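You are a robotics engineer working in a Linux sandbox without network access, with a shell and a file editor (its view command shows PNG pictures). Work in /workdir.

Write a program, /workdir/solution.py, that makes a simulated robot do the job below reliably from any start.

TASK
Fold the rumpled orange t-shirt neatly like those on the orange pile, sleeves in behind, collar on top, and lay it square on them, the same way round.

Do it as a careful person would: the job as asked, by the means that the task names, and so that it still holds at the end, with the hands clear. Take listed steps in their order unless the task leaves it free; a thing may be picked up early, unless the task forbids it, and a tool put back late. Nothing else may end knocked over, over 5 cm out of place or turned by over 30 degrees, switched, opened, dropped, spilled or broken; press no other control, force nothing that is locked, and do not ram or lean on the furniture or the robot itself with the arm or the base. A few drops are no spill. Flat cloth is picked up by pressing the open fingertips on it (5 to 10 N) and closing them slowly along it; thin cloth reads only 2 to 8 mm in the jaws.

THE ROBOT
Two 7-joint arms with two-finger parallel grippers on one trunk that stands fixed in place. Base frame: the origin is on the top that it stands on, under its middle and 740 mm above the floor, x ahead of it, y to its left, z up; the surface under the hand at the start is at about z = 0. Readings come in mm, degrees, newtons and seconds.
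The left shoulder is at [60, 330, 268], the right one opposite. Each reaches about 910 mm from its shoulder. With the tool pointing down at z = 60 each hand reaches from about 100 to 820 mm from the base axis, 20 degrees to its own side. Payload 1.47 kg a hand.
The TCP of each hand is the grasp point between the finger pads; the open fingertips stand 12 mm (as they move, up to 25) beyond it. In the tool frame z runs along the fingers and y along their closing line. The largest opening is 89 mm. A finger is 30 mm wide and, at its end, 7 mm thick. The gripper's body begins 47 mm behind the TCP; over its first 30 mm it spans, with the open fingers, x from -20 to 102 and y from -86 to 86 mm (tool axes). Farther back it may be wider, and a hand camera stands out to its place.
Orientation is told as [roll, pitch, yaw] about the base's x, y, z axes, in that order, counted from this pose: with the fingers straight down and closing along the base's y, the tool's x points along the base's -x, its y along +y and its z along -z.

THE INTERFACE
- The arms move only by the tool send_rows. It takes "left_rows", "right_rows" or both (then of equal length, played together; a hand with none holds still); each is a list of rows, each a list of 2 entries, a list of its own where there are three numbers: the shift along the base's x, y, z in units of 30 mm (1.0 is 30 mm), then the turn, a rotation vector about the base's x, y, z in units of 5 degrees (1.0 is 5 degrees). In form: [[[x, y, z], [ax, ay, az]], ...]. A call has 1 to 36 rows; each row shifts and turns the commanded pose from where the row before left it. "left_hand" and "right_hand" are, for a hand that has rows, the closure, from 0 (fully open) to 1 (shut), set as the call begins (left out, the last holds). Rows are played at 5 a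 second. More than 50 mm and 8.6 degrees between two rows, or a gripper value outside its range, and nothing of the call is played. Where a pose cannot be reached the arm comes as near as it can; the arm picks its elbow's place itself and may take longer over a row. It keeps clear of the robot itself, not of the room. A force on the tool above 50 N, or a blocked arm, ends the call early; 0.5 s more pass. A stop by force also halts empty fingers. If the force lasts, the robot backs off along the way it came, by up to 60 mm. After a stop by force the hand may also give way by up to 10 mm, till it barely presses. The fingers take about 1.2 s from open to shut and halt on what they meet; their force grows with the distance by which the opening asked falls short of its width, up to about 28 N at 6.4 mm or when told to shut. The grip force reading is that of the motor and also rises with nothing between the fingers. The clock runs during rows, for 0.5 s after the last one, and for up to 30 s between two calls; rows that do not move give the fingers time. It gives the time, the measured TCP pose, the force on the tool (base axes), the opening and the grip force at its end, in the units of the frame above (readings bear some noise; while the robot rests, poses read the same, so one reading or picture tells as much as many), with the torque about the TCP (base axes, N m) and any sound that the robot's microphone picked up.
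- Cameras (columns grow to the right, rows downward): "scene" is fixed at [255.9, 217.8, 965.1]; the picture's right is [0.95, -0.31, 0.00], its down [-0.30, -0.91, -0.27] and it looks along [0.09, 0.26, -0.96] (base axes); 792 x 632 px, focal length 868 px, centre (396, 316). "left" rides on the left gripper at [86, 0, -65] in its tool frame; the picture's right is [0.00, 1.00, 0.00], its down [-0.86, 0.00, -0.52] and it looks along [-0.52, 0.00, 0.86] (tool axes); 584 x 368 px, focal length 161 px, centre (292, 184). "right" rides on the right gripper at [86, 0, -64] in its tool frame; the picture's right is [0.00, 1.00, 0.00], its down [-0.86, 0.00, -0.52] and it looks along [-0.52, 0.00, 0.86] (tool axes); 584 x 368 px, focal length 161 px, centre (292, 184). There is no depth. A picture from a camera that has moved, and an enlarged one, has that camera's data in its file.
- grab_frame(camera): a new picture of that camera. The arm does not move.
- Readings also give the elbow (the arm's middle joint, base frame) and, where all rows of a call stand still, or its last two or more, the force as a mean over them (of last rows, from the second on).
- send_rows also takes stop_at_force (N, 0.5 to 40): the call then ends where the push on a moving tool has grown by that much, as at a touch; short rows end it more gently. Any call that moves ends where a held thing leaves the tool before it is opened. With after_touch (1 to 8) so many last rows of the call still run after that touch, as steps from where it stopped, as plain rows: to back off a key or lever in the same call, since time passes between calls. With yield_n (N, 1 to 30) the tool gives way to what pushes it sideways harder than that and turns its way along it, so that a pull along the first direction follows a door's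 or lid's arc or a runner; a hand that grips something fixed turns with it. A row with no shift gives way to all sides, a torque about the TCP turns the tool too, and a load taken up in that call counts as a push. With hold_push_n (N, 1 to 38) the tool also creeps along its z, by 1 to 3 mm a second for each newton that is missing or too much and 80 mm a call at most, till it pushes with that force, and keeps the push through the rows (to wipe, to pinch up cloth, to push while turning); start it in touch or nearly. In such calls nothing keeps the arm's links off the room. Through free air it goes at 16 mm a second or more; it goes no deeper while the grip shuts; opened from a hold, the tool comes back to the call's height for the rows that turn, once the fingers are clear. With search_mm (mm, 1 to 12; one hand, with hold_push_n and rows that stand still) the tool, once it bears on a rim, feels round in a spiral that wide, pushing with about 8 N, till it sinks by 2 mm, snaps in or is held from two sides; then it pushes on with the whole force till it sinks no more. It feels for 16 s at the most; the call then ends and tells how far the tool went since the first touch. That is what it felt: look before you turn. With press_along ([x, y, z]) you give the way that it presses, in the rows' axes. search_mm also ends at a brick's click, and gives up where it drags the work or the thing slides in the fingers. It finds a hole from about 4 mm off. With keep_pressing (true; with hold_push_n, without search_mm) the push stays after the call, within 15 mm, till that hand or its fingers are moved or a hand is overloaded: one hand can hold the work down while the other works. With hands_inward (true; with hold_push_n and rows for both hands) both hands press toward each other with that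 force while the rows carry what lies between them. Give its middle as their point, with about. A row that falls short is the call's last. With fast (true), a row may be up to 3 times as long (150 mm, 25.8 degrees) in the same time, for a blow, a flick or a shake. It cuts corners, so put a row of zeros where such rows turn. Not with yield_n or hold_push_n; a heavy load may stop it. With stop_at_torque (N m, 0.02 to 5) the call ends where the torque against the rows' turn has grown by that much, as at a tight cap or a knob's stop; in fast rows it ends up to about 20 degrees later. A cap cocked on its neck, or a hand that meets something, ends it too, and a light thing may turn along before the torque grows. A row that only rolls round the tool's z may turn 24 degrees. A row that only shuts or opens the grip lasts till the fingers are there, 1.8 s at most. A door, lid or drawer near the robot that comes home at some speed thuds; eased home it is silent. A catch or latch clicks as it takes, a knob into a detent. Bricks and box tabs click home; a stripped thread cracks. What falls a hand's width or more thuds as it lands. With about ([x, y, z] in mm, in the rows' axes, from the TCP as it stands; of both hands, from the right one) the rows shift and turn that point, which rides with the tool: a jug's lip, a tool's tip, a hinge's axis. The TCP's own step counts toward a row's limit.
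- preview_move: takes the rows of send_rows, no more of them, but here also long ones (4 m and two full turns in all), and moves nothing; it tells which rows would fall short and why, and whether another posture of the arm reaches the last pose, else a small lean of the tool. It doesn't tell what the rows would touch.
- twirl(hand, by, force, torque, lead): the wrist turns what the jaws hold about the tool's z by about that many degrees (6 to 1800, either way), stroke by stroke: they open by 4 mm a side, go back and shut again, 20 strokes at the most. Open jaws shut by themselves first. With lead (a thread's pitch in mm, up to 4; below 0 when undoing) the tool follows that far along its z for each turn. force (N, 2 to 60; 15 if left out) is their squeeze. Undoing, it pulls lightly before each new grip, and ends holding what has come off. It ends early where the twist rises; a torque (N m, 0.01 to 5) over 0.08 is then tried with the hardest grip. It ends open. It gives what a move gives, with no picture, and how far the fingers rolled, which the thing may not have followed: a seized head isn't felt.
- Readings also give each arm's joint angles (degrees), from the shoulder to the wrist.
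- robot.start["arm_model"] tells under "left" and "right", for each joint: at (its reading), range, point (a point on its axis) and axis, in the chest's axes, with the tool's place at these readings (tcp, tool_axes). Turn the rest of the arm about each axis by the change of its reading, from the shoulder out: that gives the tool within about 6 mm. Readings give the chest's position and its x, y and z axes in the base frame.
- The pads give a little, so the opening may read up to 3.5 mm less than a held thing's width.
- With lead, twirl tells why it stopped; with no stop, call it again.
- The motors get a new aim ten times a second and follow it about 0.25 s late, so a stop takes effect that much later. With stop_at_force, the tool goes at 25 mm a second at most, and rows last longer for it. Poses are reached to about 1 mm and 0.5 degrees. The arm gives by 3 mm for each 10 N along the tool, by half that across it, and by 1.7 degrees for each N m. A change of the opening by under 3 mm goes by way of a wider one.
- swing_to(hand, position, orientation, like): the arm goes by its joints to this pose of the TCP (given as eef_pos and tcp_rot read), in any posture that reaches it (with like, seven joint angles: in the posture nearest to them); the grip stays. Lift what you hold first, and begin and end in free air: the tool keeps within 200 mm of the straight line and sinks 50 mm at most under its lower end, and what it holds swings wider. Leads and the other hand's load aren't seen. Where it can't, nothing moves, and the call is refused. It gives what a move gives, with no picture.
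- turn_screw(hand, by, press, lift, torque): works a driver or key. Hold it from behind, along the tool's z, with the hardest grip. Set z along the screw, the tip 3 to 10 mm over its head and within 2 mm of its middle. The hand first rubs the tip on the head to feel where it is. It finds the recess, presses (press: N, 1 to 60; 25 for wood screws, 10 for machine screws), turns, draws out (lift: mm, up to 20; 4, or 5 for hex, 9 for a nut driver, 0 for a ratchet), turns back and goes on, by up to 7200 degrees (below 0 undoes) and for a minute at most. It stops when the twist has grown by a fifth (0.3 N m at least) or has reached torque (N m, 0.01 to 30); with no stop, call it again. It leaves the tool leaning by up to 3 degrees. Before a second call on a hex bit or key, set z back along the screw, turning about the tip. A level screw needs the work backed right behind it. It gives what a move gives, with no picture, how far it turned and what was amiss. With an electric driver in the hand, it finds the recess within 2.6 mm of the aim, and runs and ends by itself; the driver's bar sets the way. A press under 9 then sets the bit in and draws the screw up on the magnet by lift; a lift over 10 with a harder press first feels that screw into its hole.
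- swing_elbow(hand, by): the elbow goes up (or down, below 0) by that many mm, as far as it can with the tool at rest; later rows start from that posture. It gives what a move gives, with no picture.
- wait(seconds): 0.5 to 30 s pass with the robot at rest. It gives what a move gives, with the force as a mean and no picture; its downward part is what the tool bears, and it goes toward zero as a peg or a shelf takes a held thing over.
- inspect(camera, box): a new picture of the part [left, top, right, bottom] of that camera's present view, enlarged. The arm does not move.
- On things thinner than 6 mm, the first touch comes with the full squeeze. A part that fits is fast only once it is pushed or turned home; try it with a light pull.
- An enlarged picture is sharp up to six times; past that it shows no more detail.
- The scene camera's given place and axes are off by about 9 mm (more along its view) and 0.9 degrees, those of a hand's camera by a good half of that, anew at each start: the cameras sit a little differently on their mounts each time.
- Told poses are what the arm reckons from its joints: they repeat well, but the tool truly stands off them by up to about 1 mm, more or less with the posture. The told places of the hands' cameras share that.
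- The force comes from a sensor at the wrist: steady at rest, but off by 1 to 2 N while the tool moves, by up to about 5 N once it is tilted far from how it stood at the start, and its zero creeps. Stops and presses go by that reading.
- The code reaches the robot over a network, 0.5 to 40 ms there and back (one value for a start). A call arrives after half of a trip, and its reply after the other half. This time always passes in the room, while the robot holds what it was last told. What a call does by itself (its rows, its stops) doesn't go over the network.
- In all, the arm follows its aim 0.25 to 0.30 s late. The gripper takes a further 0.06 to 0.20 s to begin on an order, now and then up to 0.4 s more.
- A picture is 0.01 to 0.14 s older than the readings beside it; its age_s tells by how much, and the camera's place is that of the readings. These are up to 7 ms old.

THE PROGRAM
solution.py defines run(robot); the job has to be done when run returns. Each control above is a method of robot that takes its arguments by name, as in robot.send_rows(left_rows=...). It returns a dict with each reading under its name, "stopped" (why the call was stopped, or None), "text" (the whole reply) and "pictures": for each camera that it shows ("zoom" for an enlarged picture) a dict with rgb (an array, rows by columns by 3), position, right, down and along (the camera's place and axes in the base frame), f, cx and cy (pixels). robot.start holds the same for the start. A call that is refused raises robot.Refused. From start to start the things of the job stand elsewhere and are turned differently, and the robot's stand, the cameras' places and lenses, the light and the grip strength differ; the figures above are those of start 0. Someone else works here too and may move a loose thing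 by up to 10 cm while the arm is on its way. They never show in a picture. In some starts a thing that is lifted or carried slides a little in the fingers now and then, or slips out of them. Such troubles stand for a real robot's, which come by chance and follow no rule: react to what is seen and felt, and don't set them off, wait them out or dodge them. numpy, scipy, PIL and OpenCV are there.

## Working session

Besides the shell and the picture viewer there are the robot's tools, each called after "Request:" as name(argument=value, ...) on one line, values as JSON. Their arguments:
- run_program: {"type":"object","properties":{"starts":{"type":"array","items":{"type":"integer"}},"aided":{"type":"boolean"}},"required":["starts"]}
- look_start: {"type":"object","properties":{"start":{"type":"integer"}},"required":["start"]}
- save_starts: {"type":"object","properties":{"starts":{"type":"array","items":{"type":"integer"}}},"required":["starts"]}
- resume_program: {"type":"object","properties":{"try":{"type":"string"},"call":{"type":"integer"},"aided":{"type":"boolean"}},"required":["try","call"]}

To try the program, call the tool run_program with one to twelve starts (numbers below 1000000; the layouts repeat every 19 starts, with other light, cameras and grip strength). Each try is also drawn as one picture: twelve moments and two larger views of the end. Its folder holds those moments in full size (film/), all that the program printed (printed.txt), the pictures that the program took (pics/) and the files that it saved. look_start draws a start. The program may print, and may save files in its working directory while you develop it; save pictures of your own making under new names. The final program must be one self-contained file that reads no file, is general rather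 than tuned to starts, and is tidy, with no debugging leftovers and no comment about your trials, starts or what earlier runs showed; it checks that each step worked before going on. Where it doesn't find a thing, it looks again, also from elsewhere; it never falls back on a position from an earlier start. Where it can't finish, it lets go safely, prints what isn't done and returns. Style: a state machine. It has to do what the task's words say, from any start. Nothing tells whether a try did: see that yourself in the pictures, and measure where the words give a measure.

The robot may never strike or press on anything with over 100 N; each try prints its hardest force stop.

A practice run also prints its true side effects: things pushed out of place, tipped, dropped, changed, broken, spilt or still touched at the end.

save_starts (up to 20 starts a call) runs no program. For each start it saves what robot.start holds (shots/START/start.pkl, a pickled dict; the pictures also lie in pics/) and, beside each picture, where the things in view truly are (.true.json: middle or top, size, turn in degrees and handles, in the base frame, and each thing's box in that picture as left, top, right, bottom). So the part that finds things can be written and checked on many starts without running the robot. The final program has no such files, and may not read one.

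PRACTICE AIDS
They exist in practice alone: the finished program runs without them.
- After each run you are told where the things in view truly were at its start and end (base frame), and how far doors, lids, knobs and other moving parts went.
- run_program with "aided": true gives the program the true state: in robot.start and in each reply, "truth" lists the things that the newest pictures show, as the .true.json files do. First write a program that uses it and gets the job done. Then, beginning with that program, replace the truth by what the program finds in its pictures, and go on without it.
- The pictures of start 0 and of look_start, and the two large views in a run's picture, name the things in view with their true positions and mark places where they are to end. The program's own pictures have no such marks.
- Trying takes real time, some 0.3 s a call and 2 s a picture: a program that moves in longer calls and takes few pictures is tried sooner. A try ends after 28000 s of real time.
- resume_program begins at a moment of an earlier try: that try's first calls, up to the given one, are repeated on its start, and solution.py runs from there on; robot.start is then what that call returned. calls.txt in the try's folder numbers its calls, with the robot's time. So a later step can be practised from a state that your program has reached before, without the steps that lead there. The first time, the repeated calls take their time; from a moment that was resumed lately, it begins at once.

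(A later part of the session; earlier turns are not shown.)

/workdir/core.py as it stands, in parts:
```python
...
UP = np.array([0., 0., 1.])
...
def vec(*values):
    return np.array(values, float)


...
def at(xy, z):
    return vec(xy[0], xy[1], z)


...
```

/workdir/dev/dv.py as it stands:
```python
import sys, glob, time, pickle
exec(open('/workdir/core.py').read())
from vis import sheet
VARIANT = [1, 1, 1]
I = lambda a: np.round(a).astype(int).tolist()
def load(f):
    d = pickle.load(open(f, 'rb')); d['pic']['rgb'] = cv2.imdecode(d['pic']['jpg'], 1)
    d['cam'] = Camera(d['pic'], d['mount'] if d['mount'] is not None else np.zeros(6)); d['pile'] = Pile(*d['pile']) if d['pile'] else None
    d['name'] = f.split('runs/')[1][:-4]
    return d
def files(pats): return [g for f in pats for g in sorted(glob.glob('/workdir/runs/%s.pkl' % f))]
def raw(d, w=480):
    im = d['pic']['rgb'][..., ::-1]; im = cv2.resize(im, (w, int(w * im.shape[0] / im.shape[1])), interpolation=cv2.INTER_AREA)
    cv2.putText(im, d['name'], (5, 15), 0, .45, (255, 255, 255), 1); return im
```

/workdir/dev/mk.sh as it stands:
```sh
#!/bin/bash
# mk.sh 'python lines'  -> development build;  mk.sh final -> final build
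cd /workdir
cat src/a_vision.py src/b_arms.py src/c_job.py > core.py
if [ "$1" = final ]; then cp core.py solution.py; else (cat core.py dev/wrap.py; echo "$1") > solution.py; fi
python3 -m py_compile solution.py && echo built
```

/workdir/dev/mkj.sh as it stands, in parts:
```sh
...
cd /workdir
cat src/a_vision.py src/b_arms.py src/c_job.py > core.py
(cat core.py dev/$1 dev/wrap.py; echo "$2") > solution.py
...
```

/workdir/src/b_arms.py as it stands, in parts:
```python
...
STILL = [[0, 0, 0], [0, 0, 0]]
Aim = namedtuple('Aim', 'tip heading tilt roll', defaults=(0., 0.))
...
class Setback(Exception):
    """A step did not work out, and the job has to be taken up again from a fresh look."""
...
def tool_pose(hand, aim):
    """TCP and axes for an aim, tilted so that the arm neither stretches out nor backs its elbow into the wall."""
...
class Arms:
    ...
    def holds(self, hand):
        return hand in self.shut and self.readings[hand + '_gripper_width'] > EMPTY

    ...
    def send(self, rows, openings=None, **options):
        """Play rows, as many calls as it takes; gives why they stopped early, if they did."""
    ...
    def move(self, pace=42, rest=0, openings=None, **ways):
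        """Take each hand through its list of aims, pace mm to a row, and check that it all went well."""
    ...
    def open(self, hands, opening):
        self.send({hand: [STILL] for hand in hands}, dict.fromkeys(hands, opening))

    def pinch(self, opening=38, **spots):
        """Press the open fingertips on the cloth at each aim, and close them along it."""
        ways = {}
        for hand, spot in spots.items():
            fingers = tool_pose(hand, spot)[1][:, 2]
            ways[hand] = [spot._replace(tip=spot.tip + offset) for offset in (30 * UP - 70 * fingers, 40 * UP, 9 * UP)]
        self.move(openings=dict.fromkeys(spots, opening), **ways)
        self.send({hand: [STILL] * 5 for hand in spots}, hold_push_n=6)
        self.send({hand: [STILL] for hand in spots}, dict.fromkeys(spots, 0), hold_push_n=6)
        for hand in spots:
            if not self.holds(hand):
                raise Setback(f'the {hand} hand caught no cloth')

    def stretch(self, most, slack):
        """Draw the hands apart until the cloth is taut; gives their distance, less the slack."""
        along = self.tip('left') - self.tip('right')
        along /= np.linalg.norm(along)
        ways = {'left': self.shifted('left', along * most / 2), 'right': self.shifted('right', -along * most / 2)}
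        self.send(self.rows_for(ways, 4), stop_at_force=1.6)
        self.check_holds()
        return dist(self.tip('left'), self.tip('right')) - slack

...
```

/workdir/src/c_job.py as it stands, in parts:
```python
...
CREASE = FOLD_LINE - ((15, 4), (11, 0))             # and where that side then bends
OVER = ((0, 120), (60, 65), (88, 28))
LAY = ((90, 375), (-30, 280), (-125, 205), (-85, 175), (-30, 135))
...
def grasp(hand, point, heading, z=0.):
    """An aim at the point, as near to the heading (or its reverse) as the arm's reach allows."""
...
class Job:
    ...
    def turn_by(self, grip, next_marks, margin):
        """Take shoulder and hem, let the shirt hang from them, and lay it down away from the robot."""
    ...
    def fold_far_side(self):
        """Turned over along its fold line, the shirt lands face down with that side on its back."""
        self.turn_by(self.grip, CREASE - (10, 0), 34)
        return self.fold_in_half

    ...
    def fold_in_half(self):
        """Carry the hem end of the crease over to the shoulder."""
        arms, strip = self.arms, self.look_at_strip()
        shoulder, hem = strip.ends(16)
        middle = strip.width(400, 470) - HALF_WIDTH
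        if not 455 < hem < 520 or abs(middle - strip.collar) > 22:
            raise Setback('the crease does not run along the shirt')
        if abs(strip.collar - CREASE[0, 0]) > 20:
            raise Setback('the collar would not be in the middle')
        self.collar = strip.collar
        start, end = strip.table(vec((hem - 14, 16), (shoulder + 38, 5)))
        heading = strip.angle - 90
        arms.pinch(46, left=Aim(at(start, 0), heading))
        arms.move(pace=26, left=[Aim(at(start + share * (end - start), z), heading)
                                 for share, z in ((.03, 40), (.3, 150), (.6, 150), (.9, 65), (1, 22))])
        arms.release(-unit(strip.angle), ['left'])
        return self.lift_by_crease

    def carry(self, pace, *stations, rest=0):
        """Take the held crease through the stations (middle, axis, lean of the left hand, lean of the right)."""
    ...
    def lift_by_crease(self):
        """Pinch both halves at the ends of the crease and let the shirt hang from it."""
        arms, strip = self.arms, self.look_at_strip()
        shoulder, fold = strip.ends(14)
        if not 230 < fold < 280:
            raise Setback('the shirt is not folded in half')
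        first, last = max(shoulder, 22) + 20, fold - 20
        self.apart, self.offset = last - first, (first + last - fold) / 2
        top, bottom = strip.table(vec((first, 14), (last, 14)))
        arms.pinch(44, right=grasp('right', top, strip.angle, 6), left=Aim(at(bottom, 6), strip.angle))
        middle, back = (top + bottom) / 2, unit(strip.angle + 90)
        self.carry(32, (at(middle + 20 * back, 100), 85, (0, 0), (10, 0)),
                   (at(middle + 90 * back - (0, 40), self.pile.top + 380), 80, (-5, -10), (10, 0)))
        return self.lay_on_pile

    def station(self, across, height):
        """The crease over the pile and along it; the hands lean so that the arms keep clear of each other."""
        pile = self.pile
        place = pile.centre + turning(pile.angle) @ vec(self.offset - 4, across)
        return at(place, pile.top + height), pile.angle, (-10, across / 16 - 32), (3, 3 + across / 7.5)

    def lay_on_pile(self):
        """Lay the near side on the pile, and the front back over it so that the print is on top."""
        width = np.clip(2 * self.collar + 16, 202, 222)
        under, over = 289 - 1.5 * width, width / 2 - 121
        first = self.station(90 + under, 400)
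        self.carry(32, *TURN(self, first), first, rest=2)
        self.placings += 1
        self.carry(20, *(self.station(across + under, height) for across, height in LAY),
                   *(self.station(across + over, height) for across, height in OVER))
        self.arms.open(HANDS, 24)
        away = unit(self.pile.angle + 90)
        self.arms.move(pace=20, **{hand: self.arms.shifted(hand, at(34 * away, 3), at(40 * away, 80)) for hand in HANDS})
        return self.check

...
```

```bash
cd /workdir; cp -r src src_0833; python3 - <<'E'
import re
p='src/b_arms.py'; s=open(p).read()
old=s[s.index("    def pinch(self"):s.index("    def stretch(")]
new='''    def pinch(self, opening=38, push=6, **spots):
        """Press the open fingertips on the cloth at each aim, and close them along it."""
        ways = {}
        for hand, spot in spots.items():
            fingers = tool_pose(hand, spot)[1][:, 2]
            ways[hand] = [spot._replace(tip=spot.tip + offset) for offset in (30 * UP - 70 * fingers, 40 * UP, 9 * UP)]
        self.move(openings=dict.fromkeys(spots, opening), **ways)
        pressing = {'hold_push_n': push, 'press_along': [0, 0, -1]}
        self.send({hand: [STILL] * (push - 1) for hand in spots}, **pressing)
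        self.send({hand: [STILL] for hand in spots}, dict.fromkeys(spots, 0), **pressing)
        for hand in spots:
            if not self.holds(hand):
                raise Setback(f'the {hand} hand caught no cloth')

'''
s=s.replace(old,new).replace("[STILL] * (push - 1)","[STILL] * (5 if push < 8 else 8)")
open(p,'w').write(s)
p='src/c_job.py'; s=open(p).read()
s=s.replace("OVER = ((0, 120), (60, 65), (88, 28))","OVER = ((0, 140), (52, 90), (88, 30))")
s=s.replace("(shoulder + 38, 5)))","(shoulder + 22, 13)))")
s=s.replace("left=[Aim(at(start + share * (end - start), z), heading)\n","left=[Aim(at(start + share * (end - start), z), heading, 0, 30 * share)\n")
s=s.replace("if not 230 < fold < 280:","if not 220 < fold < 275:")
s=s.replace("self.apart, self.offset = last - first, (first + last - fold) / 2","self.apart, self.offset = last - first + 8, (first + last - fold) / 2 - 1")
s=s.replace("vec(self.offset - 4, across)","vec(self.offset, across)")
s=s.replace("vec((first, 14), (last, 14))","vec((first, 15), (last, 15))")
s=s.replace("arms.pinch(44, right=grasp('right', top, strip.angle, 6), left=Aim(at(bottom, 6), strip.angle))",
 "arms.pinch(46, 8, right=grasp('right', top, strip.angle, 4)._replace(roll=10),\n                   left=Aim(at(bottom, 4), strip.angle, 0, 10))")
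s=s.replace("under, over = 289 - 1.5 * width, width / 2 - 121","under, over = 286 - 1.5 * width, width / 2 - 119")
s=s.replace("""        self.carry(20, *(self.station(across + under, height) for across, height in LAY),
                   *(self.station(across + over, height) for across, height in OVER))""",
"""        *way, last = ([self.station(across + under, height) for across, height in LAY]
                      + [self.station(across + over, height) for across, height in OVER])
        self.carry(20, *way, (last[0], last[1] + 2, *last[2:]))""")
s=s.replace("self.turn_by(self.grip, CREASE - (10, 0), 34)","self.turn_by(self.grip, CREASE - (10, 0), 42)")
open(p,'w').write(s)
E
diff src_0833/c_job.py src/c_job.py; cat dev/sum.py; cat dev/ov3.py; cat dev/lib.py | head -80; cat dev/mj2.py
```

```text
16c16
< OVER = ((0, 120), (60, 65), (88, 28))
---
> OVER = ((0, 140), (52, 90), (88, 30))
442c442
<         self.turn_by(self.grip, CREASE - (10, 0), 34)
---
>         self.turn_by(self.grip, CREASE - (10, 0), 42)
465c465
<         start, end = strip.table(vec((hem - 14, 16), (shoulder + 38, 5)))
---
>         start, end = strip.table(vec((hem - 14, 16), (shoulder + 22, 13)))
468c468
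<         arms.move(pace=26, left=[Aim(at(start + share * (end - start), z), heading)
---
>         arms.move(pace=26, left=[Aim(at(start + share * (end - start), z), heading, 0, 30 * share)
486c486
<         if not 230 < fold < 280:
---
>         if not 220 < fold < 275:
489,491c489,492
<         self.apart, self.offset = last - first, (first + last - fold) / 2
<         top, bottom = strip.table(vec((first, 14), (last, 14)))
<         arms.pinch(44, right=grasp('right', top, strip.angle, 6), left=Aim(at(bottom, 6), strip.angle))
---
>         self.apart, self.offset = last - first + 8, (first + last - fold) / 2 - 1
>         top, bottom = strip.table(vec((first, 15), (last, 15)))
>         arms.pinch(46, 8, right=grasp('right', top, strip.angle, 4)._replace(roll=10),
>                    left=Aim(at(bottom, 4), strip.angle, 0, 10))
500c501
<         place = pile.centre + turning(pile.angle) @ vec(self.offset - 4, across)
---
>         place = pile.centre + turning(pile.angle) @ vec(self.offset, across)
506c507
<         under, over = 289 - 1.5 * width, width / 2 - 121
---
>         under, over = 286 - 1.5 * width, width / 2 - 119
510,511c511,513
<         self.carry(20, *(self.station(across + under, height) for across, height in LAY),
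<                    *(self.station(across + over, height) for across, height in OVER))
---
>         *way, last = ([self.station(across + under, height) for across, height in LAY]
>                       + [self.station(across + over, height) for across, height in OVER])
>         self.carry(20, *way, (last[0], last[1] + 2, *last[2:]))
import sys, glob, re
for run in sys.argv[1:]:
  for d in sorted(glob.glob('/workdir/runs/%s_start*' % run), key=lambda s: int(s.split('start')[1])):
    out = []; last = ''
    for l in open(d + '/log.txt'):
        l = l.rstrip()
        m = re.match(r'== (\w+) \(after call (\d+)', l)
        if m:
            if m[1] not in ('assess', 'survey'): out.append('%s@%s' % ({'shake_out': 'shk', 'spread': 'spr', 'turn_over': 'TO', 'fold_far_side': 'F1', 'fold_in_half': 'H', 'lift_by_crease': 'lift', 'lay_on_pile': 'J', 'recover': 'rec'}.get(m[1], m[1]), m[2]))
        elif re.match(r'#\d+ \d+r', l): last = ' '.join(l.split()[:3])
        elif l.startswith('#') or l.startswith('   pile') or l.startswith('   grip'): pass
        elif l.startswith('   area'):
            w = l.split(); out.append('(%dk i%s %s)' % (int(w[1]) / 1000, w[3], w[5][1:4]))
        else: out.append('\n      [' + l.strip()[:170] + ']')
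    print(d.split('/')[-1], last, ' '.join(out))
from ov import *
import re
ims=[]
for f in files(sys.argv[3:]):
    d=load(f); j,v=job_of(d)
    if j.shirt is None or j.shirt.area<40000: continue
    L=open(f.rsplit('/',1)[0]+'/log.txt').read(); i=L.index('picture '+d['name'].split('/')[1]); t=L[i:i+700]
    m=re.search(r'fit ([\d.]+) (\[.*\])',t.split('==')[0])
    if m: j.shirt.pose=Pose(eval(m[2])); j.shirt.fit=float(m[1])
    n=re.search(r'== (\w+).*\n   grip (\[.*\])',t); marks=[]
    if n:
        g=np.array(eval(n[2])); marks=g[:2] if g.ndim==2 else [g]
    im=overlay(d,j,v,x0=90,x1=660,y0=60,y1=830,scale=float(sys.argv[2]),marks=marks)
    cv2.rectangle(im,(0,0),(im.shape[1],18),(0,0,0),-1)
    cv2.putText(im,'%s %.2f %s %s'%(d['name'][4:].replace('_assess_left',''),j.shirt.fit,n[1][:9] if n else '', g[2].tolist() if n and g.ndim==2 else ''),(3,13),0,.42,(255,255,255),1)
    ims.append(im)
sheet(ims,int(sys.argv[1]),'/workdir/pics/b.jpg')
import math, time, pickle, os
import numpy as np, cv2
from scipy.spatial.transform import Rotation as Rot

_log = open('log.txt', 'a', buffering=1)
_print = print
def print(*a): _print(*a, file=_log)
R0 = np.diag([-1.0, 1.0, -1.0])
SH = {'left': np.array([60., 330, 268]), 'right': np.array([60., -330, 268])}
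V = lambda *a: np.array(a, float)
def ori(roll=0, pitch=0, yaw=0):
    return Rot.from_euler('xyz', [roll, pitch, yaw], degrees=True).as_matrix() @ R0
def rpy(R):
    return Rot.from_matrix(R @ R0).as_euler('xyz', degrees=True)
def tool(az, tilt, spin=0):
    a, t = np.radians([az, tilt])
    z = np.array([np.sin(t) * np.cos(a), np.sin(t) * np.sin(a), -np.cos(t)])
    x = np.array([np.cos(t) * np.cos(a), np.cos(t) * np.sin(a), np.sin(t)])
    return np.column_stack([x, np.cross(z, x), z]) @ Rot.from_euler('z', spin, degrees=True).as_matrix()
def azim(h, p):
    return math.degrees(math.atan2(p[1] - SH[h][1], p[0] - SH[h][0]))
def lean(h, p, dmax=605):
    r = np.hypot(*(np.array(p[:2]) - SH[h][:2]))
    t = np.radians(np.arange(-40, 111.))
    wr = r - 247 * np.sin(t) - 76 * np.cos(t); wz = p[2] - 268 + 247 * np.cos(t) - 76 * np.sin(t)
    d = np.hypot(wr, wz)
    up = np.degrees(np.arctan2(wr, wz) - np.arccos(np.clip((297.7 ** 2 + d * d - 351.2 ** 2) / (2 * 297.7 * d), -1, 1)))
    cost = np.abs(np.degrees(t)) + 3 * np.maximum(0, d - dmax) + 10 * np.maximum(0, -22 - up) + 3 * np.maximum(0, 190 - d)
    return float(np.degrees(t[np.argmin(cost)]))
def easy(h, p, heading=None):
    a = azim(h, p)
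    return tool(a, lean(h, p), 0 if heading is None else a - heading)
def start_no():
    return int(os.getcwd().rsplit('start', 1)[1].split('_')[0])
def shirt(rep):
    for t in rep.get('truth') or []:
        if t.get('name') == 'orange t-shirt': return t
I = lambda a: np.round(a).astype(int).tolist()

class Bot:
    def __init__(s, robot):
        s.r = robot; s.last = robot.start; s.t0 = time.time(); s.tr = shirt(robot.start); s.k = 0
    def pose(s, h):
        return np.array(s.last[h + '_eef_pos'], float), ori(*s.last[h + '_tcp_rot'])
    def took(s, rep, tag='', hands=('left', 'right')):
        s.last = {**s.last, **rep}; l = s.last; s.k += 1
        s.tr = shirt(rep) or s.tr
        line = '#%d %.0fr %.1fs %s' % (s.k, time.time() - s.t0, l['clock'], tag)
        for h in hands:
            line += ' | %s %s F%s w%.1f ex%d' % (h[0].upper(), I(l[h + '_eef_pos']), l[h + '_contact_force'], l[h + '_gripper_width'], l[h + '_elbow'][0])
        print(line)
        for t in rep['text'].split('\n'):
            if ': [' not in t and not any(k in t for k in ('clock', 'gripper_width', 'finger_force', 'truth', 'so far')): print('     !', t[:200])
        return rep
    def truth(s):
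        t = s.tr
        if t: print('     truth', I(t['own_corners']), 'neck', I(t['neck']), t['lies_open'])
        return t
    def path(s, left=None, right=None, step=45., turn=8., lh=None, rh=None, still=0, tag='', **kw):
        """left/right: list of waypoints (pos, R); R None keeps, R a number or 'e' is the easy pose (with that heading)"""
        ways = {h: w for h, w in (('left', left), ('right', right)) if w is not None}
        cur = {h: s.pose(h) for h in ways}
        rows = {h: [] for h in ways}
        for k in range(len(next(iter(ways.values())))):
            d = {}
            for h, w in ways.items():
                p, R = w[k]
                p = cur[h][0] if p is None else np.array(p, float)
                if R is None: R = cur[h][1]
                elif isinstance(R, str): R = easy(h, p)
                elif np.isscalar(R): R = easy(h, p, R)
                d[h] = (p - cur[h][0], Rot.from_matrix(R @ cur[h][1].T).as_rotvec(degrees=True))
                cur[h] = (p, R)
            n = max(1, *[math.ceil(max(np.linalg.norm(a) / step, np.linalg.norm(b) / turn)) for a, b in d.values()])
            for h in ways:
                rows[h] += [[(d[h][0] / n / 30).tolist(), (d[h][1] / n / 5).tolist()]] * n
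        for h in ways: rows[h] += [[[0, 0, 0], [0, 0, 0]]] * still
        N = len(next(iter(rows.values())))
        for i in range(0, N, 36):
            a = {h + '_rows': rows[h][i:i + 36] for h in ways}
from mock import *
import mock, dv, warnings
from ov import *
dA = load('/workdir/runs/030_start1/110_fold_in_half_left.pkl'); dB = load('/workdir/runs/030_start1/119_lay_on_pile_left.pkl')
def shirt_of(d):
    m, job = mock_job(1); job.cam = d['cam']; job.pile = d['pile']; return job.look()
A, B = shirt_of(dA), shirt_of(dB)
def moved(sh, dx):
    import copy; s = copy.copy(sh); return s
SA, SB = Strip(A, 92), Strip(B, 93)
SA.origin = SA.origin - (25, 0); SB.origin = SB.origin - (25, 0)
def trial(k, shift=(0, 0), verbose=False, turn=0):
    m, job = mock_job(k, verbose); job.pile = job.pile._replace(centre=job.pile.centre + shift, angle=job.pile.angle + turn)
    out = []
    for name, st in (('fold_in_half', SA), ('lift_by_crease', SB), ('lay_on_pile', SB)):
        job.look_at_strip = lambda: (job.withdraw(), st)[1]
        m.worst = {}; getattr(job, name)(); out.append(dict(m.worst))
    m.worst = {}; job.faults = lambda c: []; job.cam = None; job.check(); out.append(dict(m.worst))
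    return job, out
if __name__ == '__main__':
    for S in (SA, SB): print(S.angle, S.waviness, S.collar, S.collar_miss, S.ends(14), S.width(400, 470))
    for k in range(19):
        job, out = trial(k)
        print(k, I(job.pile.centre), job.pile.angle, out[2], 'check', {k: out[3].get(k) for k in ('gap', 'post', 'swings')})
    print(out)
```

```bash
cd /workdir/dev; python3 sum.py 031 | head -150; nproc; free -g
```

```text
031_start19 #205 2804r 456.0s (31k i174 .00) shk@36 shk@47 spr@54 (77k i821 .84) shk@67 spr@74 (133k i0 .95) TO@85 (149k i0 .97) TO@96 (169k i2462 .96) F1@107 H@121 
      [strip angle 93.9 wav 1.7 collar 102.3 miss 2.7 ends [23, 506] widths [317, 361, 295, 283, 283, 283]] lift@130 
      [strip angle 93.9 wav 2.0 collar 112.2 miss 2.6 ends [21, 253] widths [313, 366, 302, 189, 0, 0]] 
      [lift_by_crease: only one half was caught] rec@136 (80k i0 .93) shk@141 spr@148 (78k i303 .85) shk@161 spr@168 (118k i0 .96) TO@181 (131k i2111 .91) TO@193 (153k i0 .97) TO@204 
      [stopping] 
      [The shirt lies folded on the pile.]
031_start22 #215 2688r 479.6s (29k i257 .00) shk@31 shk@42 spr@49 (117k i1700 .95) shk@60 spr@72 (125k i0 .95) TO@83 (141k i0 .97) TO@94 (155k i3127 .97) TO@105 (142k i0 .98) TO@120 (151k i2461 .96) F1@135 H@144 
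      [strip angle 93.5 wav 3.0 collar 110.1 miss 2.4 ends [16, 492] widths [305, 346, 282, 275, 277, 275]] lift@153 
      [strip angle 89.1 wav 0.9 collar 100.0 miss 2.4 ends [22, 241] widths [325, 348, 269, 138, 0, 0]] 
      [lift_by_crease: only one half was caught] rec@159 (72k i0 .00) shk@165 spr@172 (139k i3035 .96) shk@183 spr@199 (116k i22 .95) TO@214 
      [stopping] 
      [The shirt lies folded on the pile.]
031_start23 #193 2964r 460.0s (30k i254 .00) shk@33 shk@44 spr@51 (98k i519 .92) shk@63 spr@74 (126k i0 .95) TO@85 (145k i0 .97) shk@96 spr@105 (133k i0 .96) shk@117 spr@124 (98k i0 .95) TO@139 (80k i2097 .92) TO@150 (62k i2740 .00) shk@161 spr@168 (91k i0 .93) TO@181 (62k i1620 .00) shk@192 
      [stopping] 
      [The shirt lies folded on the pile.]
031_start24 #195 2792r 460.4s (29k i364 .00) shk@31 shk@42 spr@49 (98k i254 .94) TO@60 (161k i3296 .97) F1@71 H@79 
      [strip angle 89.9 wav 1.0 collar 100.0 miss 2.7 ends [20, 492] widths [306, 355, 282, 275, 274, 278]] lift@88 
      [strip angle 87.6 wav 0.9 collar 103.8 miss 3.0 ends [22, 244] widths [310, 356, 281, 185, 0, 0]] 
      [lift_by_crease: only one half was caught] rec@94 (72k i0 .00) shk@99 spr@111 (83k i1948 .89) TO@122 (95k i0 .94) shk@133 spr@144 (80k i1294 .94) TO@157 (124k i1944 .95) shk@168 shk@181 shk@194 
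      [stopping] 
      [The shirt lies folded on the pile.]
031_start25 #205 2833r 468.7s (30k i225 .00) shk@35 shk@46 spr@53 (98k i712 .94) TO@64 (131k i1491 .97) TO@77 (163k i0 .97) TO@92 (156k i2559 .97) F1@103 H@111 
      [strip angle 93.9 wav 2.8 collar 104.3 miss 2.9 ends [29, 490] widths [291, 341, 282, 281, 283, 287]] lift@120 
      [strip angle 90.6 wav 1.3 collar 96.0 miss 3.2 ends [28, 253] widths [296, 343, 287, 177, 0, 0]] 
      [lift_by_crease: only one half was caught] rec@126 (73k i0 .00) shk@134 spr@142 (79k i1716 .88) TO@155 (92k i0 .92) shk@168 spr@175 (96k i0 .89) TO@186 (128k i137 .95) shk@197 spr@204 
      [stopping] 
      [The shirt lies folded on the pile.]
031_start26 #243 3086r 554.6s 
      [! the head leant on something, up to 4 N] 
      [! the head leant on something, up to 4 N] (30k i273 .00) shk@36 shk@47 spr@54 (84k i1516 .83) shk@65 spr@72 
      [! the head leant on something, up to 5 N] (118k i0 .95) TO@83 
      [! the head leant on something, up to 4 N] 
      [! the head leant on something, up to 4 N] (137k i0 .96) TO@94 (160k i3458 .96) TO@108 
      [! the head leant on something, up to 5 N] 
      [! the head leant on something, up to 4 N] (151k i0 .97) TO@119 
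      [! the head leant on something, up to 6 N] (154k i2666 .97) F1@132 
      [! the head leant on something, up to 5 N] H@140 
      [strip angle 92.7 wav 1.5 collar 100.1 miss 3.0 ends [17, 488] widths [294, 338, 279, 275, 275, 276]] lift@151 
      [strip angle 93.2 wav 2.6 collar 114.1 miss 2.9 ends [17, 242] widths [292, 349, 294, 187, 0, 0]] 
      [! the head leant on something, up to 8 N] 
      [! the head leant on something, up to 5 N] 
      [lift_by_crease: only one half was caught] rec@157 
      [! the head leant on something, up to 4 N] (72k i0 .00) shk@162 
      [! the head leant on something, up to 5 N] spr@169 
      [! the head leant on something, up to 4 N] (115k i0 .94) TO@182 
      [! the head leant on something, up to 5 N] 
      [! the head leant on something, up to 5 N] 
      [! the head leant on something, up to 5 N] (138k i0 .98) TO@194 (164k i2677 .95) F1@208 
      [! the head leant on something, up to 4 N] H@219 
      [strip angle 91.3 wav 0.8 collar 95.9 miss 2.1 ends [18, 501] widths [325, 344, 276, 278, 279, 285]] lift@228 
      [strip angle 90.6 wav 1.1 collar 94.0 miss 1.7 ends [20, 248] widths [325, 345, 276, 153, 0, 0]] 
      [! the head leant on something, up to 5 N] 
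      [! the head leant on something, up to 5 N] 
      [! the head leant on something, up to 5 N] J@235 check@239 
      [! the head leant on something, up to 6 N] 
      [score 0.98 shift [-21. -11.] turn -3.0 body [99. 99.] reach [104. 104.] ends [130. 119.]] 
      [PASSED] 
      [The shirt lies folded on the pile.]
031_start28 #197 2821r 470.4s (30k i241 .00) shk@31 shk@42 shk@53 spr@60 (118k i0 .94) TO@71 (150k i2318 .98) F1@82 H@90 
      [strip angle 93.9 wav 1.3 collar 98.5 miss 3.2 ends [25, 506] widths [288, 349, 283, 273, 277, 281]] lift@99 
      [strip angle 91.0 wav 0.6 collar 102.1 miss 3.1 ends [20, 253] widths [291, 350, 285, 190, 0, 0]] 
      [lift_by_crease: only one half was caught] rec@105 (73k i0 .00) shk@110 spr@119 (75k i1103 .84) shk@132 spr@139 (111k i0 .95) TO@150 (140k i1960 .95) F1@161 H@169 
      [strip angle 94.7 wav 0.8 collar 88.7 miss 3.3 ends [23, 504] widths [291, 354, 288, 271, 274, 278]] lift@178 
      [strip angle 92.6 wav 0.8 collar 90.4 miss 3.0 ends [23, 254] widths [294, 356, 289, 189, 0, 0]] 
      [lift_by_crease: only one half was caught] rec@184 (73k i0 .00) shk@189 spr@196 
      [stopping] 
      [The shirt lies folded on the pile.]
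031_start30 #201 2955r 489.1s (31k i183 .00) shk@29 shk@40 spr@47 (109k i1698 .90) TO@58 (139k i1427 .97) TO@71 (137k i1282 .97) TO@82 (135k i1164 .97) TO@93 (133k i1238 .97) shk@104 spr@111 (103k i0 .96) TO@124 (79k i1720 .88) TO@135 (120k i9 .91) shk@146 spr@153 (123k i0 .95) TO@164 (155k i2279 .96) F1@176 H@184 
      [strip angle 94.4 wav 1.4 collar 100.3 miss 2.6 ends [23, 503] widths [306, 356, 295, 282, 285, 288]] lift@193 
      [strip angle 94.0 wav 0.8 collar 108.4 miss 2.7 ends [23, 243] widths [306, 363, 300, 195, 0, 0]] 
      [lift_by_crease: only one half was caught] rec@199 
      [stopping] 
      [The shirt lies folded on the pile.]
031_start31 #184 3008r 463.4s (29k i271 .00) shk@31 shk@45 shk@56 shk@67 shk@78 shk@89 spr@96 (86k i341 .89) shk@107 spr@115 (54k i0 .00) shk@126 spr@133 (118k i0 .95) shk@144 spr@151 (100k i0 .93) shk@165 spr@172 (101k i0 .95) TO@183 
      [stopping] 
      [The shirt lies folded on the pile.]
031_start34 #272 2923r 475.8s (30k i216 .00) shk@30 shk@41 spr@48 (103k i1517 .91) TO@59 (157k i2486 .98) TO@72 
      [! the left forearm leant on something, up to 64 N] 
      [! stopped in row 2 (left hand): the arm was blocked; the commanded pose is now the measured one] 
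      [turn_over: the left hand fell short: stopped in row 2 (left hand): the arm was blocked; the commanded pose is now the measured one] rec@86 
      [! the left forearm leant on something, up to 19 N] 
      [! stopped in row 2 (left hand): the arm was blocked; the commanded pose is now the measured one] 
      [recover: the left hand fell short: stopped in row 2 (left hand): the arm was blocked; the commanded pose is now the measured one] rec@91 
      [! the left forearm leant on something, up to 8 N] 
      [! the left forearm leant on something, up to 8 N] 
      [! the left forearm leant on something, up to 9 N] 
      [! the left forearm leant on something, up to 15 N] 
      [! stopped in row 2 (left hand): the arm was blocked; the commanded pose is now the measured one] 
      [recover: the left hand fell short: stopped in row 2 (left hand): the arm was blocked; the commanded pose is now the measured one] rec@96 
      [! the left forearm leant on something, up to 5 N] 
      [! the left forearm leant on something, up to 34 N] 
      [! stopped in row 2 (left hand): the arm was blocked (forearm on something outside); the commanded pose is now the measured one] 
      [recover: the left hand fell short: stopped in row 2 (left hand): the arm was blocked (forearm on something outside); the commanded pose is now the measured one] rec@101 
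      [! the left forearm leant on something, up to 23 N] 
      [! stopped in row 2 (left hand): the arm was blocked; the commanded pose is now the measured one] 
      [recover: the left hand fell short: stopped in row 2 (left hand): the arm was blocked; the commanded pose is now the measured one] rec@106 
      [! the left forearm leant on something, up to 13 N] 
      [! stopped in row 2 (left hand): the arm was blocked; the commanded pose is now the measured one] 
      [recover: the left hand fell short: stopped in row 2 (left hand): the arm was blocked; the commanded pose is now the measured one] rec@111 
      [! the left forearm leant on something, up to 5 N] 
      [! the left forearm leant on something, up to 40 N] 
      [! stopped in row 2 (left hand): the arm was blocked (forearm on something outside); the commanded pose is now the measured one] 
      [recover: the left hand fell short: stopped in row 2 (left hand): the arm was blocked (forearm on something outside); the commanded pose is now the measured one] rec@116 
      [! the left forearm leant on something, up to 25 N] 
      [! stopped in row 2 (left hand): the arm was blocked; the commanded pose is now the measured one] 
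      [recover: the left hand fell short: stopped in row 2 (left hand): the arm was blocked; the commanded pose is now the measured one] rec@121 
      [! the left forearm leant on something, up to 29 N] 
      [! stopped in row 2 (left hand): the arm was blocked; the commanded pose is now the measured one] 
      [recover: the left hand fell short: stopped in row 2 (left hand): the arm was blocked; the commanded pose is now the measured one] rec@126 
      [! the left forearm leant on something, up to 5 N] 
      [! the left forearm leant on something, up to 19 N] 
      [! stopped in row 2 (left hand): the arm was blocked; the commanded pose is now the measured one] 
      [recover: the left hand fell short: stopped in row 2 (left hand): the arm was blocked; the commanded pose is now the measured one] rec@131 
      [! the left forearm leant on something, up to 20 N] 
      [! stopped in row 2 (left hand): the arm was blocked; the commanded pose is now the measured one] 
      [recover: the left hand fell short: stopped in row 2 (left hand): the arm was blocked; the commanded pose is now the measured one] rec@136 (75k i1174 .81) shk@162 spr@170 (73k i809 .00) shk@219 spr@227 (114k i0 .94) TO@248 (124k i875 .94) TO@260 (155k i0 .97) TO@271 
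      [stopping] 
      [The shirt lies folded on the pile.]
031_start36 #198 2863r 477.5s (30k i250 .00) shk@31 shk@42 spr@49 (106k i1401 .95) TO@60 (148k i2696 .95) shk@71 shk@84 shk@95 spr@102 (97k i0 .95) TO@113 (140k i2733 .93) TO@124 (146k i0 .96) TO@135 (149k i2306 .97) F1@146 H@155 
      [strip angle 88.1 wav 3.1 collar 96.0 miss 2.9 ends [13, 479] widths [290, 339, 273, 271, 276, 275]] lift@164 
      [strip angle 85.8 wav 0.9 collar 105.8 miss 2.7 ends [22, 250] widths [294, 348, 282, 172, 0, 0]] 
      [lift_by_crease: only one half was caught] rec@172 (72k i0 .00) shk@177 spr@186 (136k i3006 .97) shk@197 
      [stopping] 
      [The shirt lies folded on the pile.]
2
               total        used        free      shared  buff/cache   available
Mem:               3           0           3           0           0           3
Swap:              0           0           0
```

```bash
cd /workdir; dev/mk.sh "" ; cd dev; cat ov.py; ls ../runs/031_start36/*.pkl | head -50
```

```text
built
from dv import *
_cat = []
def job_of(d):
    j = Job.__new__(Job); j.pile, j.table_edge, j.axis = d['pile'], d['edge'], d['axis']
    if not _cat: _cat.extend(fold_catalogue())
    j.catalogue = _cat
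    j.shirt, v = j.find_shirt(d['cam']); j.clutter = np.zeros(MAP_SHAPE, bool); j.map_clutter(v)
    return j, v
def overlay(d, j, view, fit=True, x0=130, x1=680, y0=130, y1=850, scale=1, marks=()):
    im = view.camera.plan(view.z)[..., ::-1].transpose(1, 0, 2).copy()
    P = lambda p: np.round((np.asarray(p)[..., :2] - MAP_ORIGIN)[..., ::-1]).astype(np.int32)
    s = j.shirt
    if s is not None and s.pose is not None and fit:
        for l, c in zip(s.pose.layers(), ((255, 255, 0), (255, 0, 255))):
            if len(l) > 2: cv2.polylines(im, [P(l)], True, c, 1)
    for t in d['truth'] or []:
        if t['name'] == 'orange t-shirt':
            for n, p in zip(('H', 'H', 'S', 'S', 'N'), t['own_corners'] + [t['neck']]):
                cv2.circle(im, tuple(P(p).tolist()), 3, (255, 255, 255), -1); cv2.putText(im, n, tuple((P(p) + 5).tolist()), 0, .6, (255, 255, 255), 2)
    for p in marks: cv2.circle(im, tuple(P(p).tolist()), 6, (255, 0, 0), 2)
    for x in range(0, 720, 100):
        for y in range(-400, 920, 100): cv2.drawMarker(im, (y + 400, x), (0, 255, 255), cv2.MARKER_CROSS, 6, 1)
    im = im[x0:x1, y0 + 400:y1 + 400].copy()
    if scale != 1: im = cv2.resize(im, None, fx=scale, fy=scale, interpolation=cv2.INTER_AREA)
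    cv2.putText(im, d['name'] + (' %.3f' % s.fit if s is not None else ''), (5, 15), 0, .5, (255, 255, 255), 1)
    return im
if __name__ == '__main__':
    ims = []
    for f in files(sys.argv[3:]):
        d = load(f); j, v = job_of(d)
        if j.shirt is None or j.shirt.area < 40000 and 'assess' in f: continue
        if j.shirt.area > 75000 and 'shake' not in f: j.shirt.recognise(j.catalogue)
        ims.append(overlay(d, j, v, scale=float(sys.argv[2])))
    sheet(ims, int(sys.argv[1]), '/workdir/pics/b.jpg')
../runs/031_start36/003_survey_right.pkl
../runs/031_start36/005_survey_right.pkl
../runs/031_start36/007_survey_right.pkl
../runs/031_start36/009_survey_right.pkl
../runs/031_start36/011_survey_right.pkl
../runs/031_start36/013_survey_left.pkl
../runs/031_start36/018_survey_left.pkl
../runs/031_start36/020_survey_left.pkl
../runs/031_start36/022_survey_left.pkl
../runs/031_start36/024_survey_left.pkl
../runs/031_start36/027_survey_right.pkl
../runs/031_start36/028_survey_left.pkl
../runs/031_start36/030_assess_right.pkl
../runs/031_start36/031_assess_left.pkl
../runs/031_start36/038_shake_out_right.pkl
../runs/031_start36/049_shake_out_right.pkl
../runs/031_start36/059_assess_right.pkl
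../runs/031_start36/060_assess_left.pkl
../runs/031_start36/070_assess_right.pkl
../runs/031_start36/071_assess_left.pkl
../runs/031_start36/080_shake_out_right.pkl
../runs/031_start36/091_shake_out_right.pkl
../runs/031_start36/102_shake_out_right.pkl
../runs/031_start36/112_assess_right.pkl
../runs/031_start36/113_assess_left.pkl
../runs/031_start36/123_assess_right.pkl
../runs/031_start36/124_assess_left.pkl
../runs/031_start36/134_assess_right.pkl
../runs/031_start36/135_assess_left.pkl
../runs/031_start36/145_assess_right.pkl
../runs/031_start36/146_assess_left.pkl
../runs/031_start36/157_fold_in_half_right.pkl
../runs/031_start36/158_fold_in_half_left.pkl
../runs/031_start36/168_lift_by_crease_right.pkl
../runs/031_start36/169_lift_by_crease_left.pkl
../runs/031_start36/176_assess_right.pkl
../runs/031_start36/177_assess_left.pkl
../runs/031_start36/186_shake_out_right.pkl
../runs/031_start36/196_assess_right.pkl
../runs/031_start36/197_assess_left.pkl
../runs/031_start36/199_shake_out_right.pkl
../runs/031_start36/200_shake_out_left.pkl
```

```bash
cd /workdir/dev; python3 ov3.py 4 0.5 031_start22/183_assess_left 031_start23/096_assess_left 031_start23/117_assess_left 031_start36/071_assess_left 031_start36/197_assess_left 031_start24/168_assess_left 031_start22/060_assess_left 031_start30/071_assess_left 031_start30/104_assess_left 031_start31/144_assess_left 031_start22/105_assess_left 031_start26/108_assess_left 2>&1 | tail; cat dv.py
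```

```text
import sys, glob, time, pickle
exec(open('/workdir/core.py').read())
from vis import sheet
VARIANT = [1, 1, 1]
I = lambda a: np.round(a).astype(int).tolist()
def load(f):
    d = pickle.load(open(f, 'rb')); d['pic']['rgb'] = cv2.imdecode(d['pic']['jpg'], 1)
    d['cam'] = Camera(d['pic'], d['mount'] if d['mount'] is not None else np.zeros(6)); d['pile'] = Pile(*d['pile']) if d['pile'] else None
    d['name'] = f.split('runs/')[1][:-4]
    return d
def files(pats): return [g for f in pats for g in sorted(glob.glob('/workdir/runs/%s.pkl' % f))]
def raw(d, w=480):
    im = d['pic']['rgb'][..., ::-1]; im = cv2.resize(im, (w, int(w * im.shape[0] / im.shape[1])), interpolation=cv2.INTER_AREA)
    cv2.putText(im, d['name'], (5, 15), 0, .45, (255, 255, 255), 1); return im
```

View /workdir/pics/b.jpg

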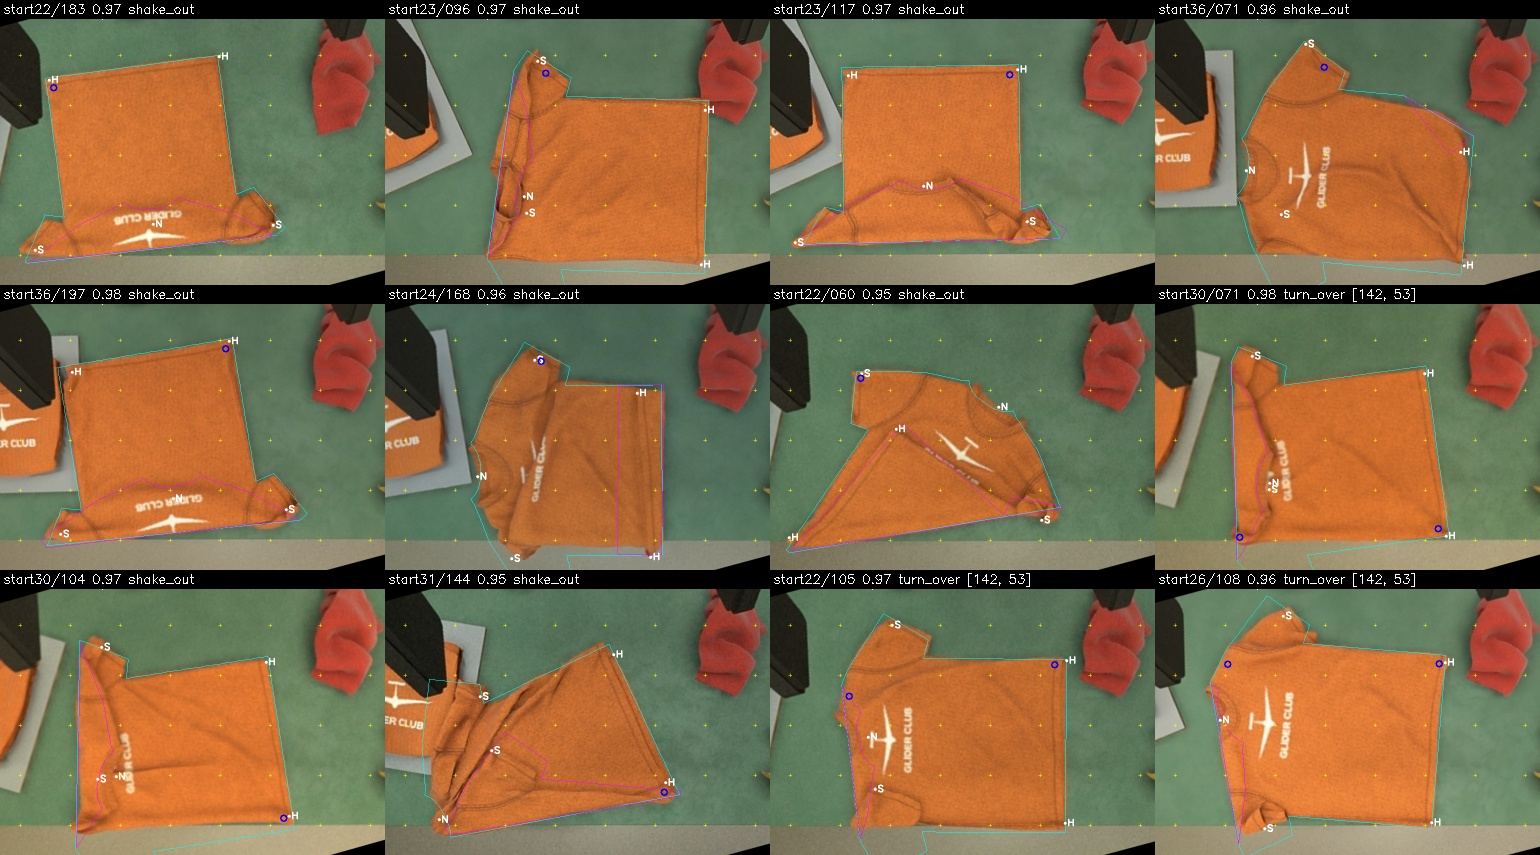

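```bash
cd /workdir/dev; grep -n -A1 "^== shake_out\|^== spread\|pile \[" ../runs/031_start31/log.txt | grep -v "^--" | head -50; cat raw.py; python3 raw.py 4 380 '031_start31/0[3-9]*_shake_out_right' 031_start31/031_assess_left 031_start31/107_assess_left
```

```text
30:   pile [341.3 104.6] [ -9.5 221.4 196.9  43. ] edge 602.0 {'left': [2.88, -0.81, -0.26, -0.03, 0.27, -0.12], 'right': [-2.44, -4.41, -1.14, 0.02, -0.32, 0.3]}
31-== assess (after call 28)
36:== shake_out (after call 31)
37-   grip [450, 569, 0] 52
52:== shake_out (after call 45)
53-   grip [388, 480, 0] 76
65:== shake_out (after call 56)
66-   grip [493, 398, 0] 87
78:== shake_out (after call 67)
79-   grip [479, 452, 0] 73
91:== shake_out (after call 78)
92-   grip [459, 542, 0] 95
104:== shake_out (after call 89)
105-   grip [501, 483, 0] 93
113:== spread (after call 96)
114-   grip [464, 363, 0] 87
128:== shake_out (after call 107)
129-   grip [582, 162, 0] -92
138:== spread (after call 115)
139-   grip [346, 391, 0] 89
153:== shake_out (after call 126)
154-   grip [436, 356, 0] 10
162:== spread (after call 133)
163-   grip [433, 325, 0] 67
177:== shake_out (after call 144)
178-   grip [534, 618, 0] 90
186:== spread (after call 151)
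187-   grip [401, 337, 0] 86
204:== shake_out (after call 165)
205-   grip [542, 655, 0] 93
213:== spread (after call 172)
214-   grip [351, 363, 0] 69
from dv import *
sheet([raw(load(f), int(sys.argv[2])) for f in files(sys.argv[3:])], int(sys.argv[1]), '/workdir/pics/b.jpg')
```

View /workdir/pics/b.jpg

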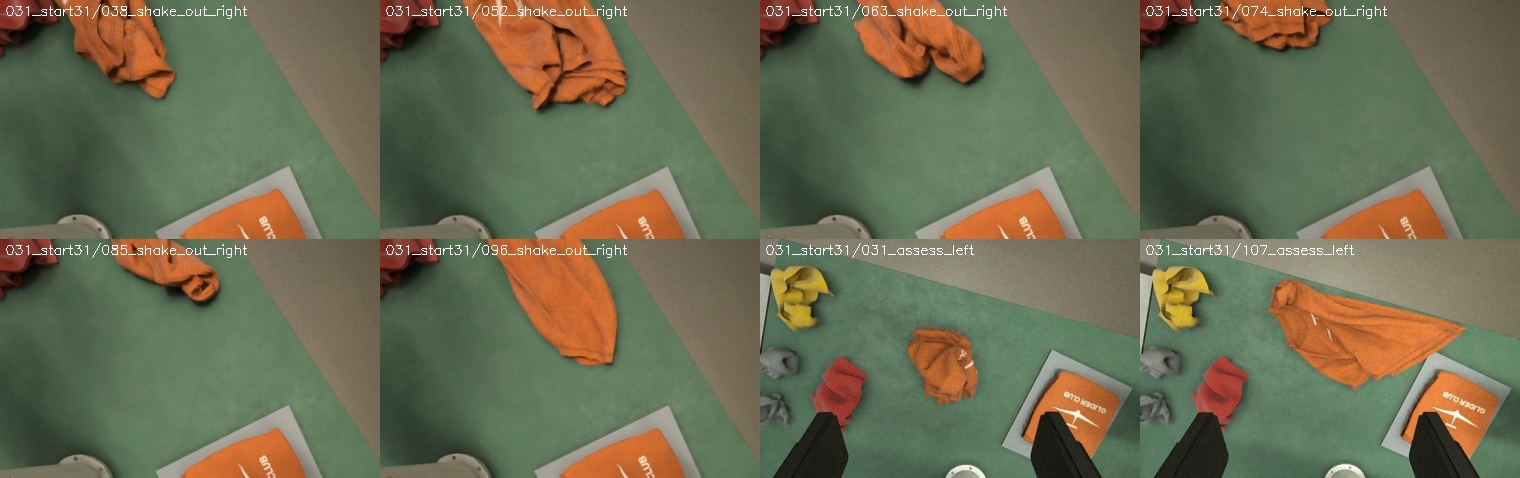

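```bash
cd /workdir; sed -n 36,113p runs/031_start31/log.txt | grep -A2 "hold_push_n$" | grep "^#" | cut -c1-110 | awk 'NR%1==0' | head -40; for d in runs/031_start*; do echo -n "$d: "; awk '/^== /{st=$2; n=0} /hold_push_n/{n++; if(n==2 && (st=="shake_out")){match($0,/w[0-9.]+/); printf "%s ", substr($0,RSTART+1,RLENGTH-1)}} /^== spread/{printf "| "}' $d/log.txt; echo; done
```

```text
#33 75r 51.4s | L [450, 569, 30] F[-0.6, -0.8, 5.2] w38.4 ex215 hold_push_n
#34 102r 53.4s | L [451, 570, 30] F[0.3, -0.3, 6.2] w6.3 ex215 hold_push_n
#35 164r 58.3s | L [407, 269, 634] F[0.4, -0.2, 0.5] w6.1 ex36 
#36 219r 63.3s | L [439, 739, 181] F[0.3, -0.2, 0.2] w6.1 ex219 
#47 369r 81.7s | L [389, 480, 28] F[-0.4, -0.5, 4.5] w37.6 ex129 hold_push_n
#48 421r 87.2s | L [390, 481, 29] F[-0.5, 0.6, 6.1] w6.3 ex129 hold_push_n
#49 475r 92.8s | L [406, 269, 634] F[0.8, -0.3, 0.0] w3.1 ex31 
#50 522r 98.7s | L [440, 740, 181] F[-0.4, -0.1, -0.2] w3.1 ex177 
#58 606r 116.1s | L [494, 398, 28] F[-0.3, -0.3, 5.6] w38.0 ex186 hold_push_n
#59 657r 121.6s | L [495, 398, 29] F[0.4, -0.4, 5.9] w6.3 ex187 hold_push_n
#60 710r 127.8s | L [405, 270, 633] F[0.3, -0.4, -0.1] w5.2 ex28 
#61 757r 133.7s | L [440, 739, 181] F[0.0, -0.1, 0.0] w4.8 ex171 
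#69 860r 150.3s | L [480, 453, 30] F[-0.5, -0.2, 4.4] w38.0 ex181 hold_push_n
#70 878r 151.7s | L [482, 453, 30] F[0.7, -0.1, 7.0] w7.6 ex180 hold_push_n
#71 949r 157.4s | L [406, 269, 633] F[0.3, -0.3, 0.4] w7.1 ex29 
#72 1010r 162.8s | L [439, 740, 181] F[0.1, 0.2, -0.2] w6.7 ex170 
#80 1125r 178.4s | L [460, 542, 29] F[-0.9, 0.4, 4.5] w38.0 ex185 hold_push_n
#81 1184r 183.9s | L [461, 543, 29] F[-0.3, 0.7, 5.9] w6.3 ex184 hold_push_n
#82 1238r 189.9s | L [406, 268, 632] F[0.4, -0.3, -0.1] w6.1 ex30 
#83 1283r 195.8s | L [440, 738, 182] F[-0.2, 0.2, -0.1] w4.8 ex168 
#91 1371r 211.9s | L [502, 484, 31] F[-0.5, -0.5, 6.0] w38.0 ex196 hold_push_n
#92 1389r 213.7s | L [502, 484, 32] F[-1.6, 0.3, 6.8] w8.4 ex195 hold_push_n
#93 1444r 219.9s | L [407, 269, 634] F[0.3, 0.1, 0.1] w8.0 ex32 
#94 1483r 225.7s | L [439, 739, 182] F[0.0, 0.2, 0.2] w8.0 ex163 
runs/031_start19: 7.5 6.4 | 3.5 | 3.2 | 3.5 | 
runs/031_start22: 7.3 3.9 | 3.6 | 3.9 | 2.8 | 
runs/031_start23: 7.0 7.0 | 3.5 | 3.1 | 4.3 | 4.7 | 
runs/031_start24: 6.8 6.4 | 4.4 | 5.2 | 4.4 7.2 
runs/031_start25: 7.6 6.1 | 4.0 | 4.7 | 5.0 | 
runs/031_start26: 6.8 4.8 | 4.4 | 3.6 | 
runs/031_start28: 6.5 6.0 4.4 | 3.6 | 4.1 | 4.8 | 
runs/031_start30: 7.2 6.1 | 4.2 | 4.6 | 
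runs/031_start31: 6.3 6.3 6.3 7.6 6.3 8.4 | 4.0 | 3.6 | 3.6 | 3.6 | 
runs/031_start34: 7.3 6.8 | 6.8 | 3.6 | 
runs/031_start36: 6.4 6.4 | 3.2 6.7 8.0 | 3.5 | 
```

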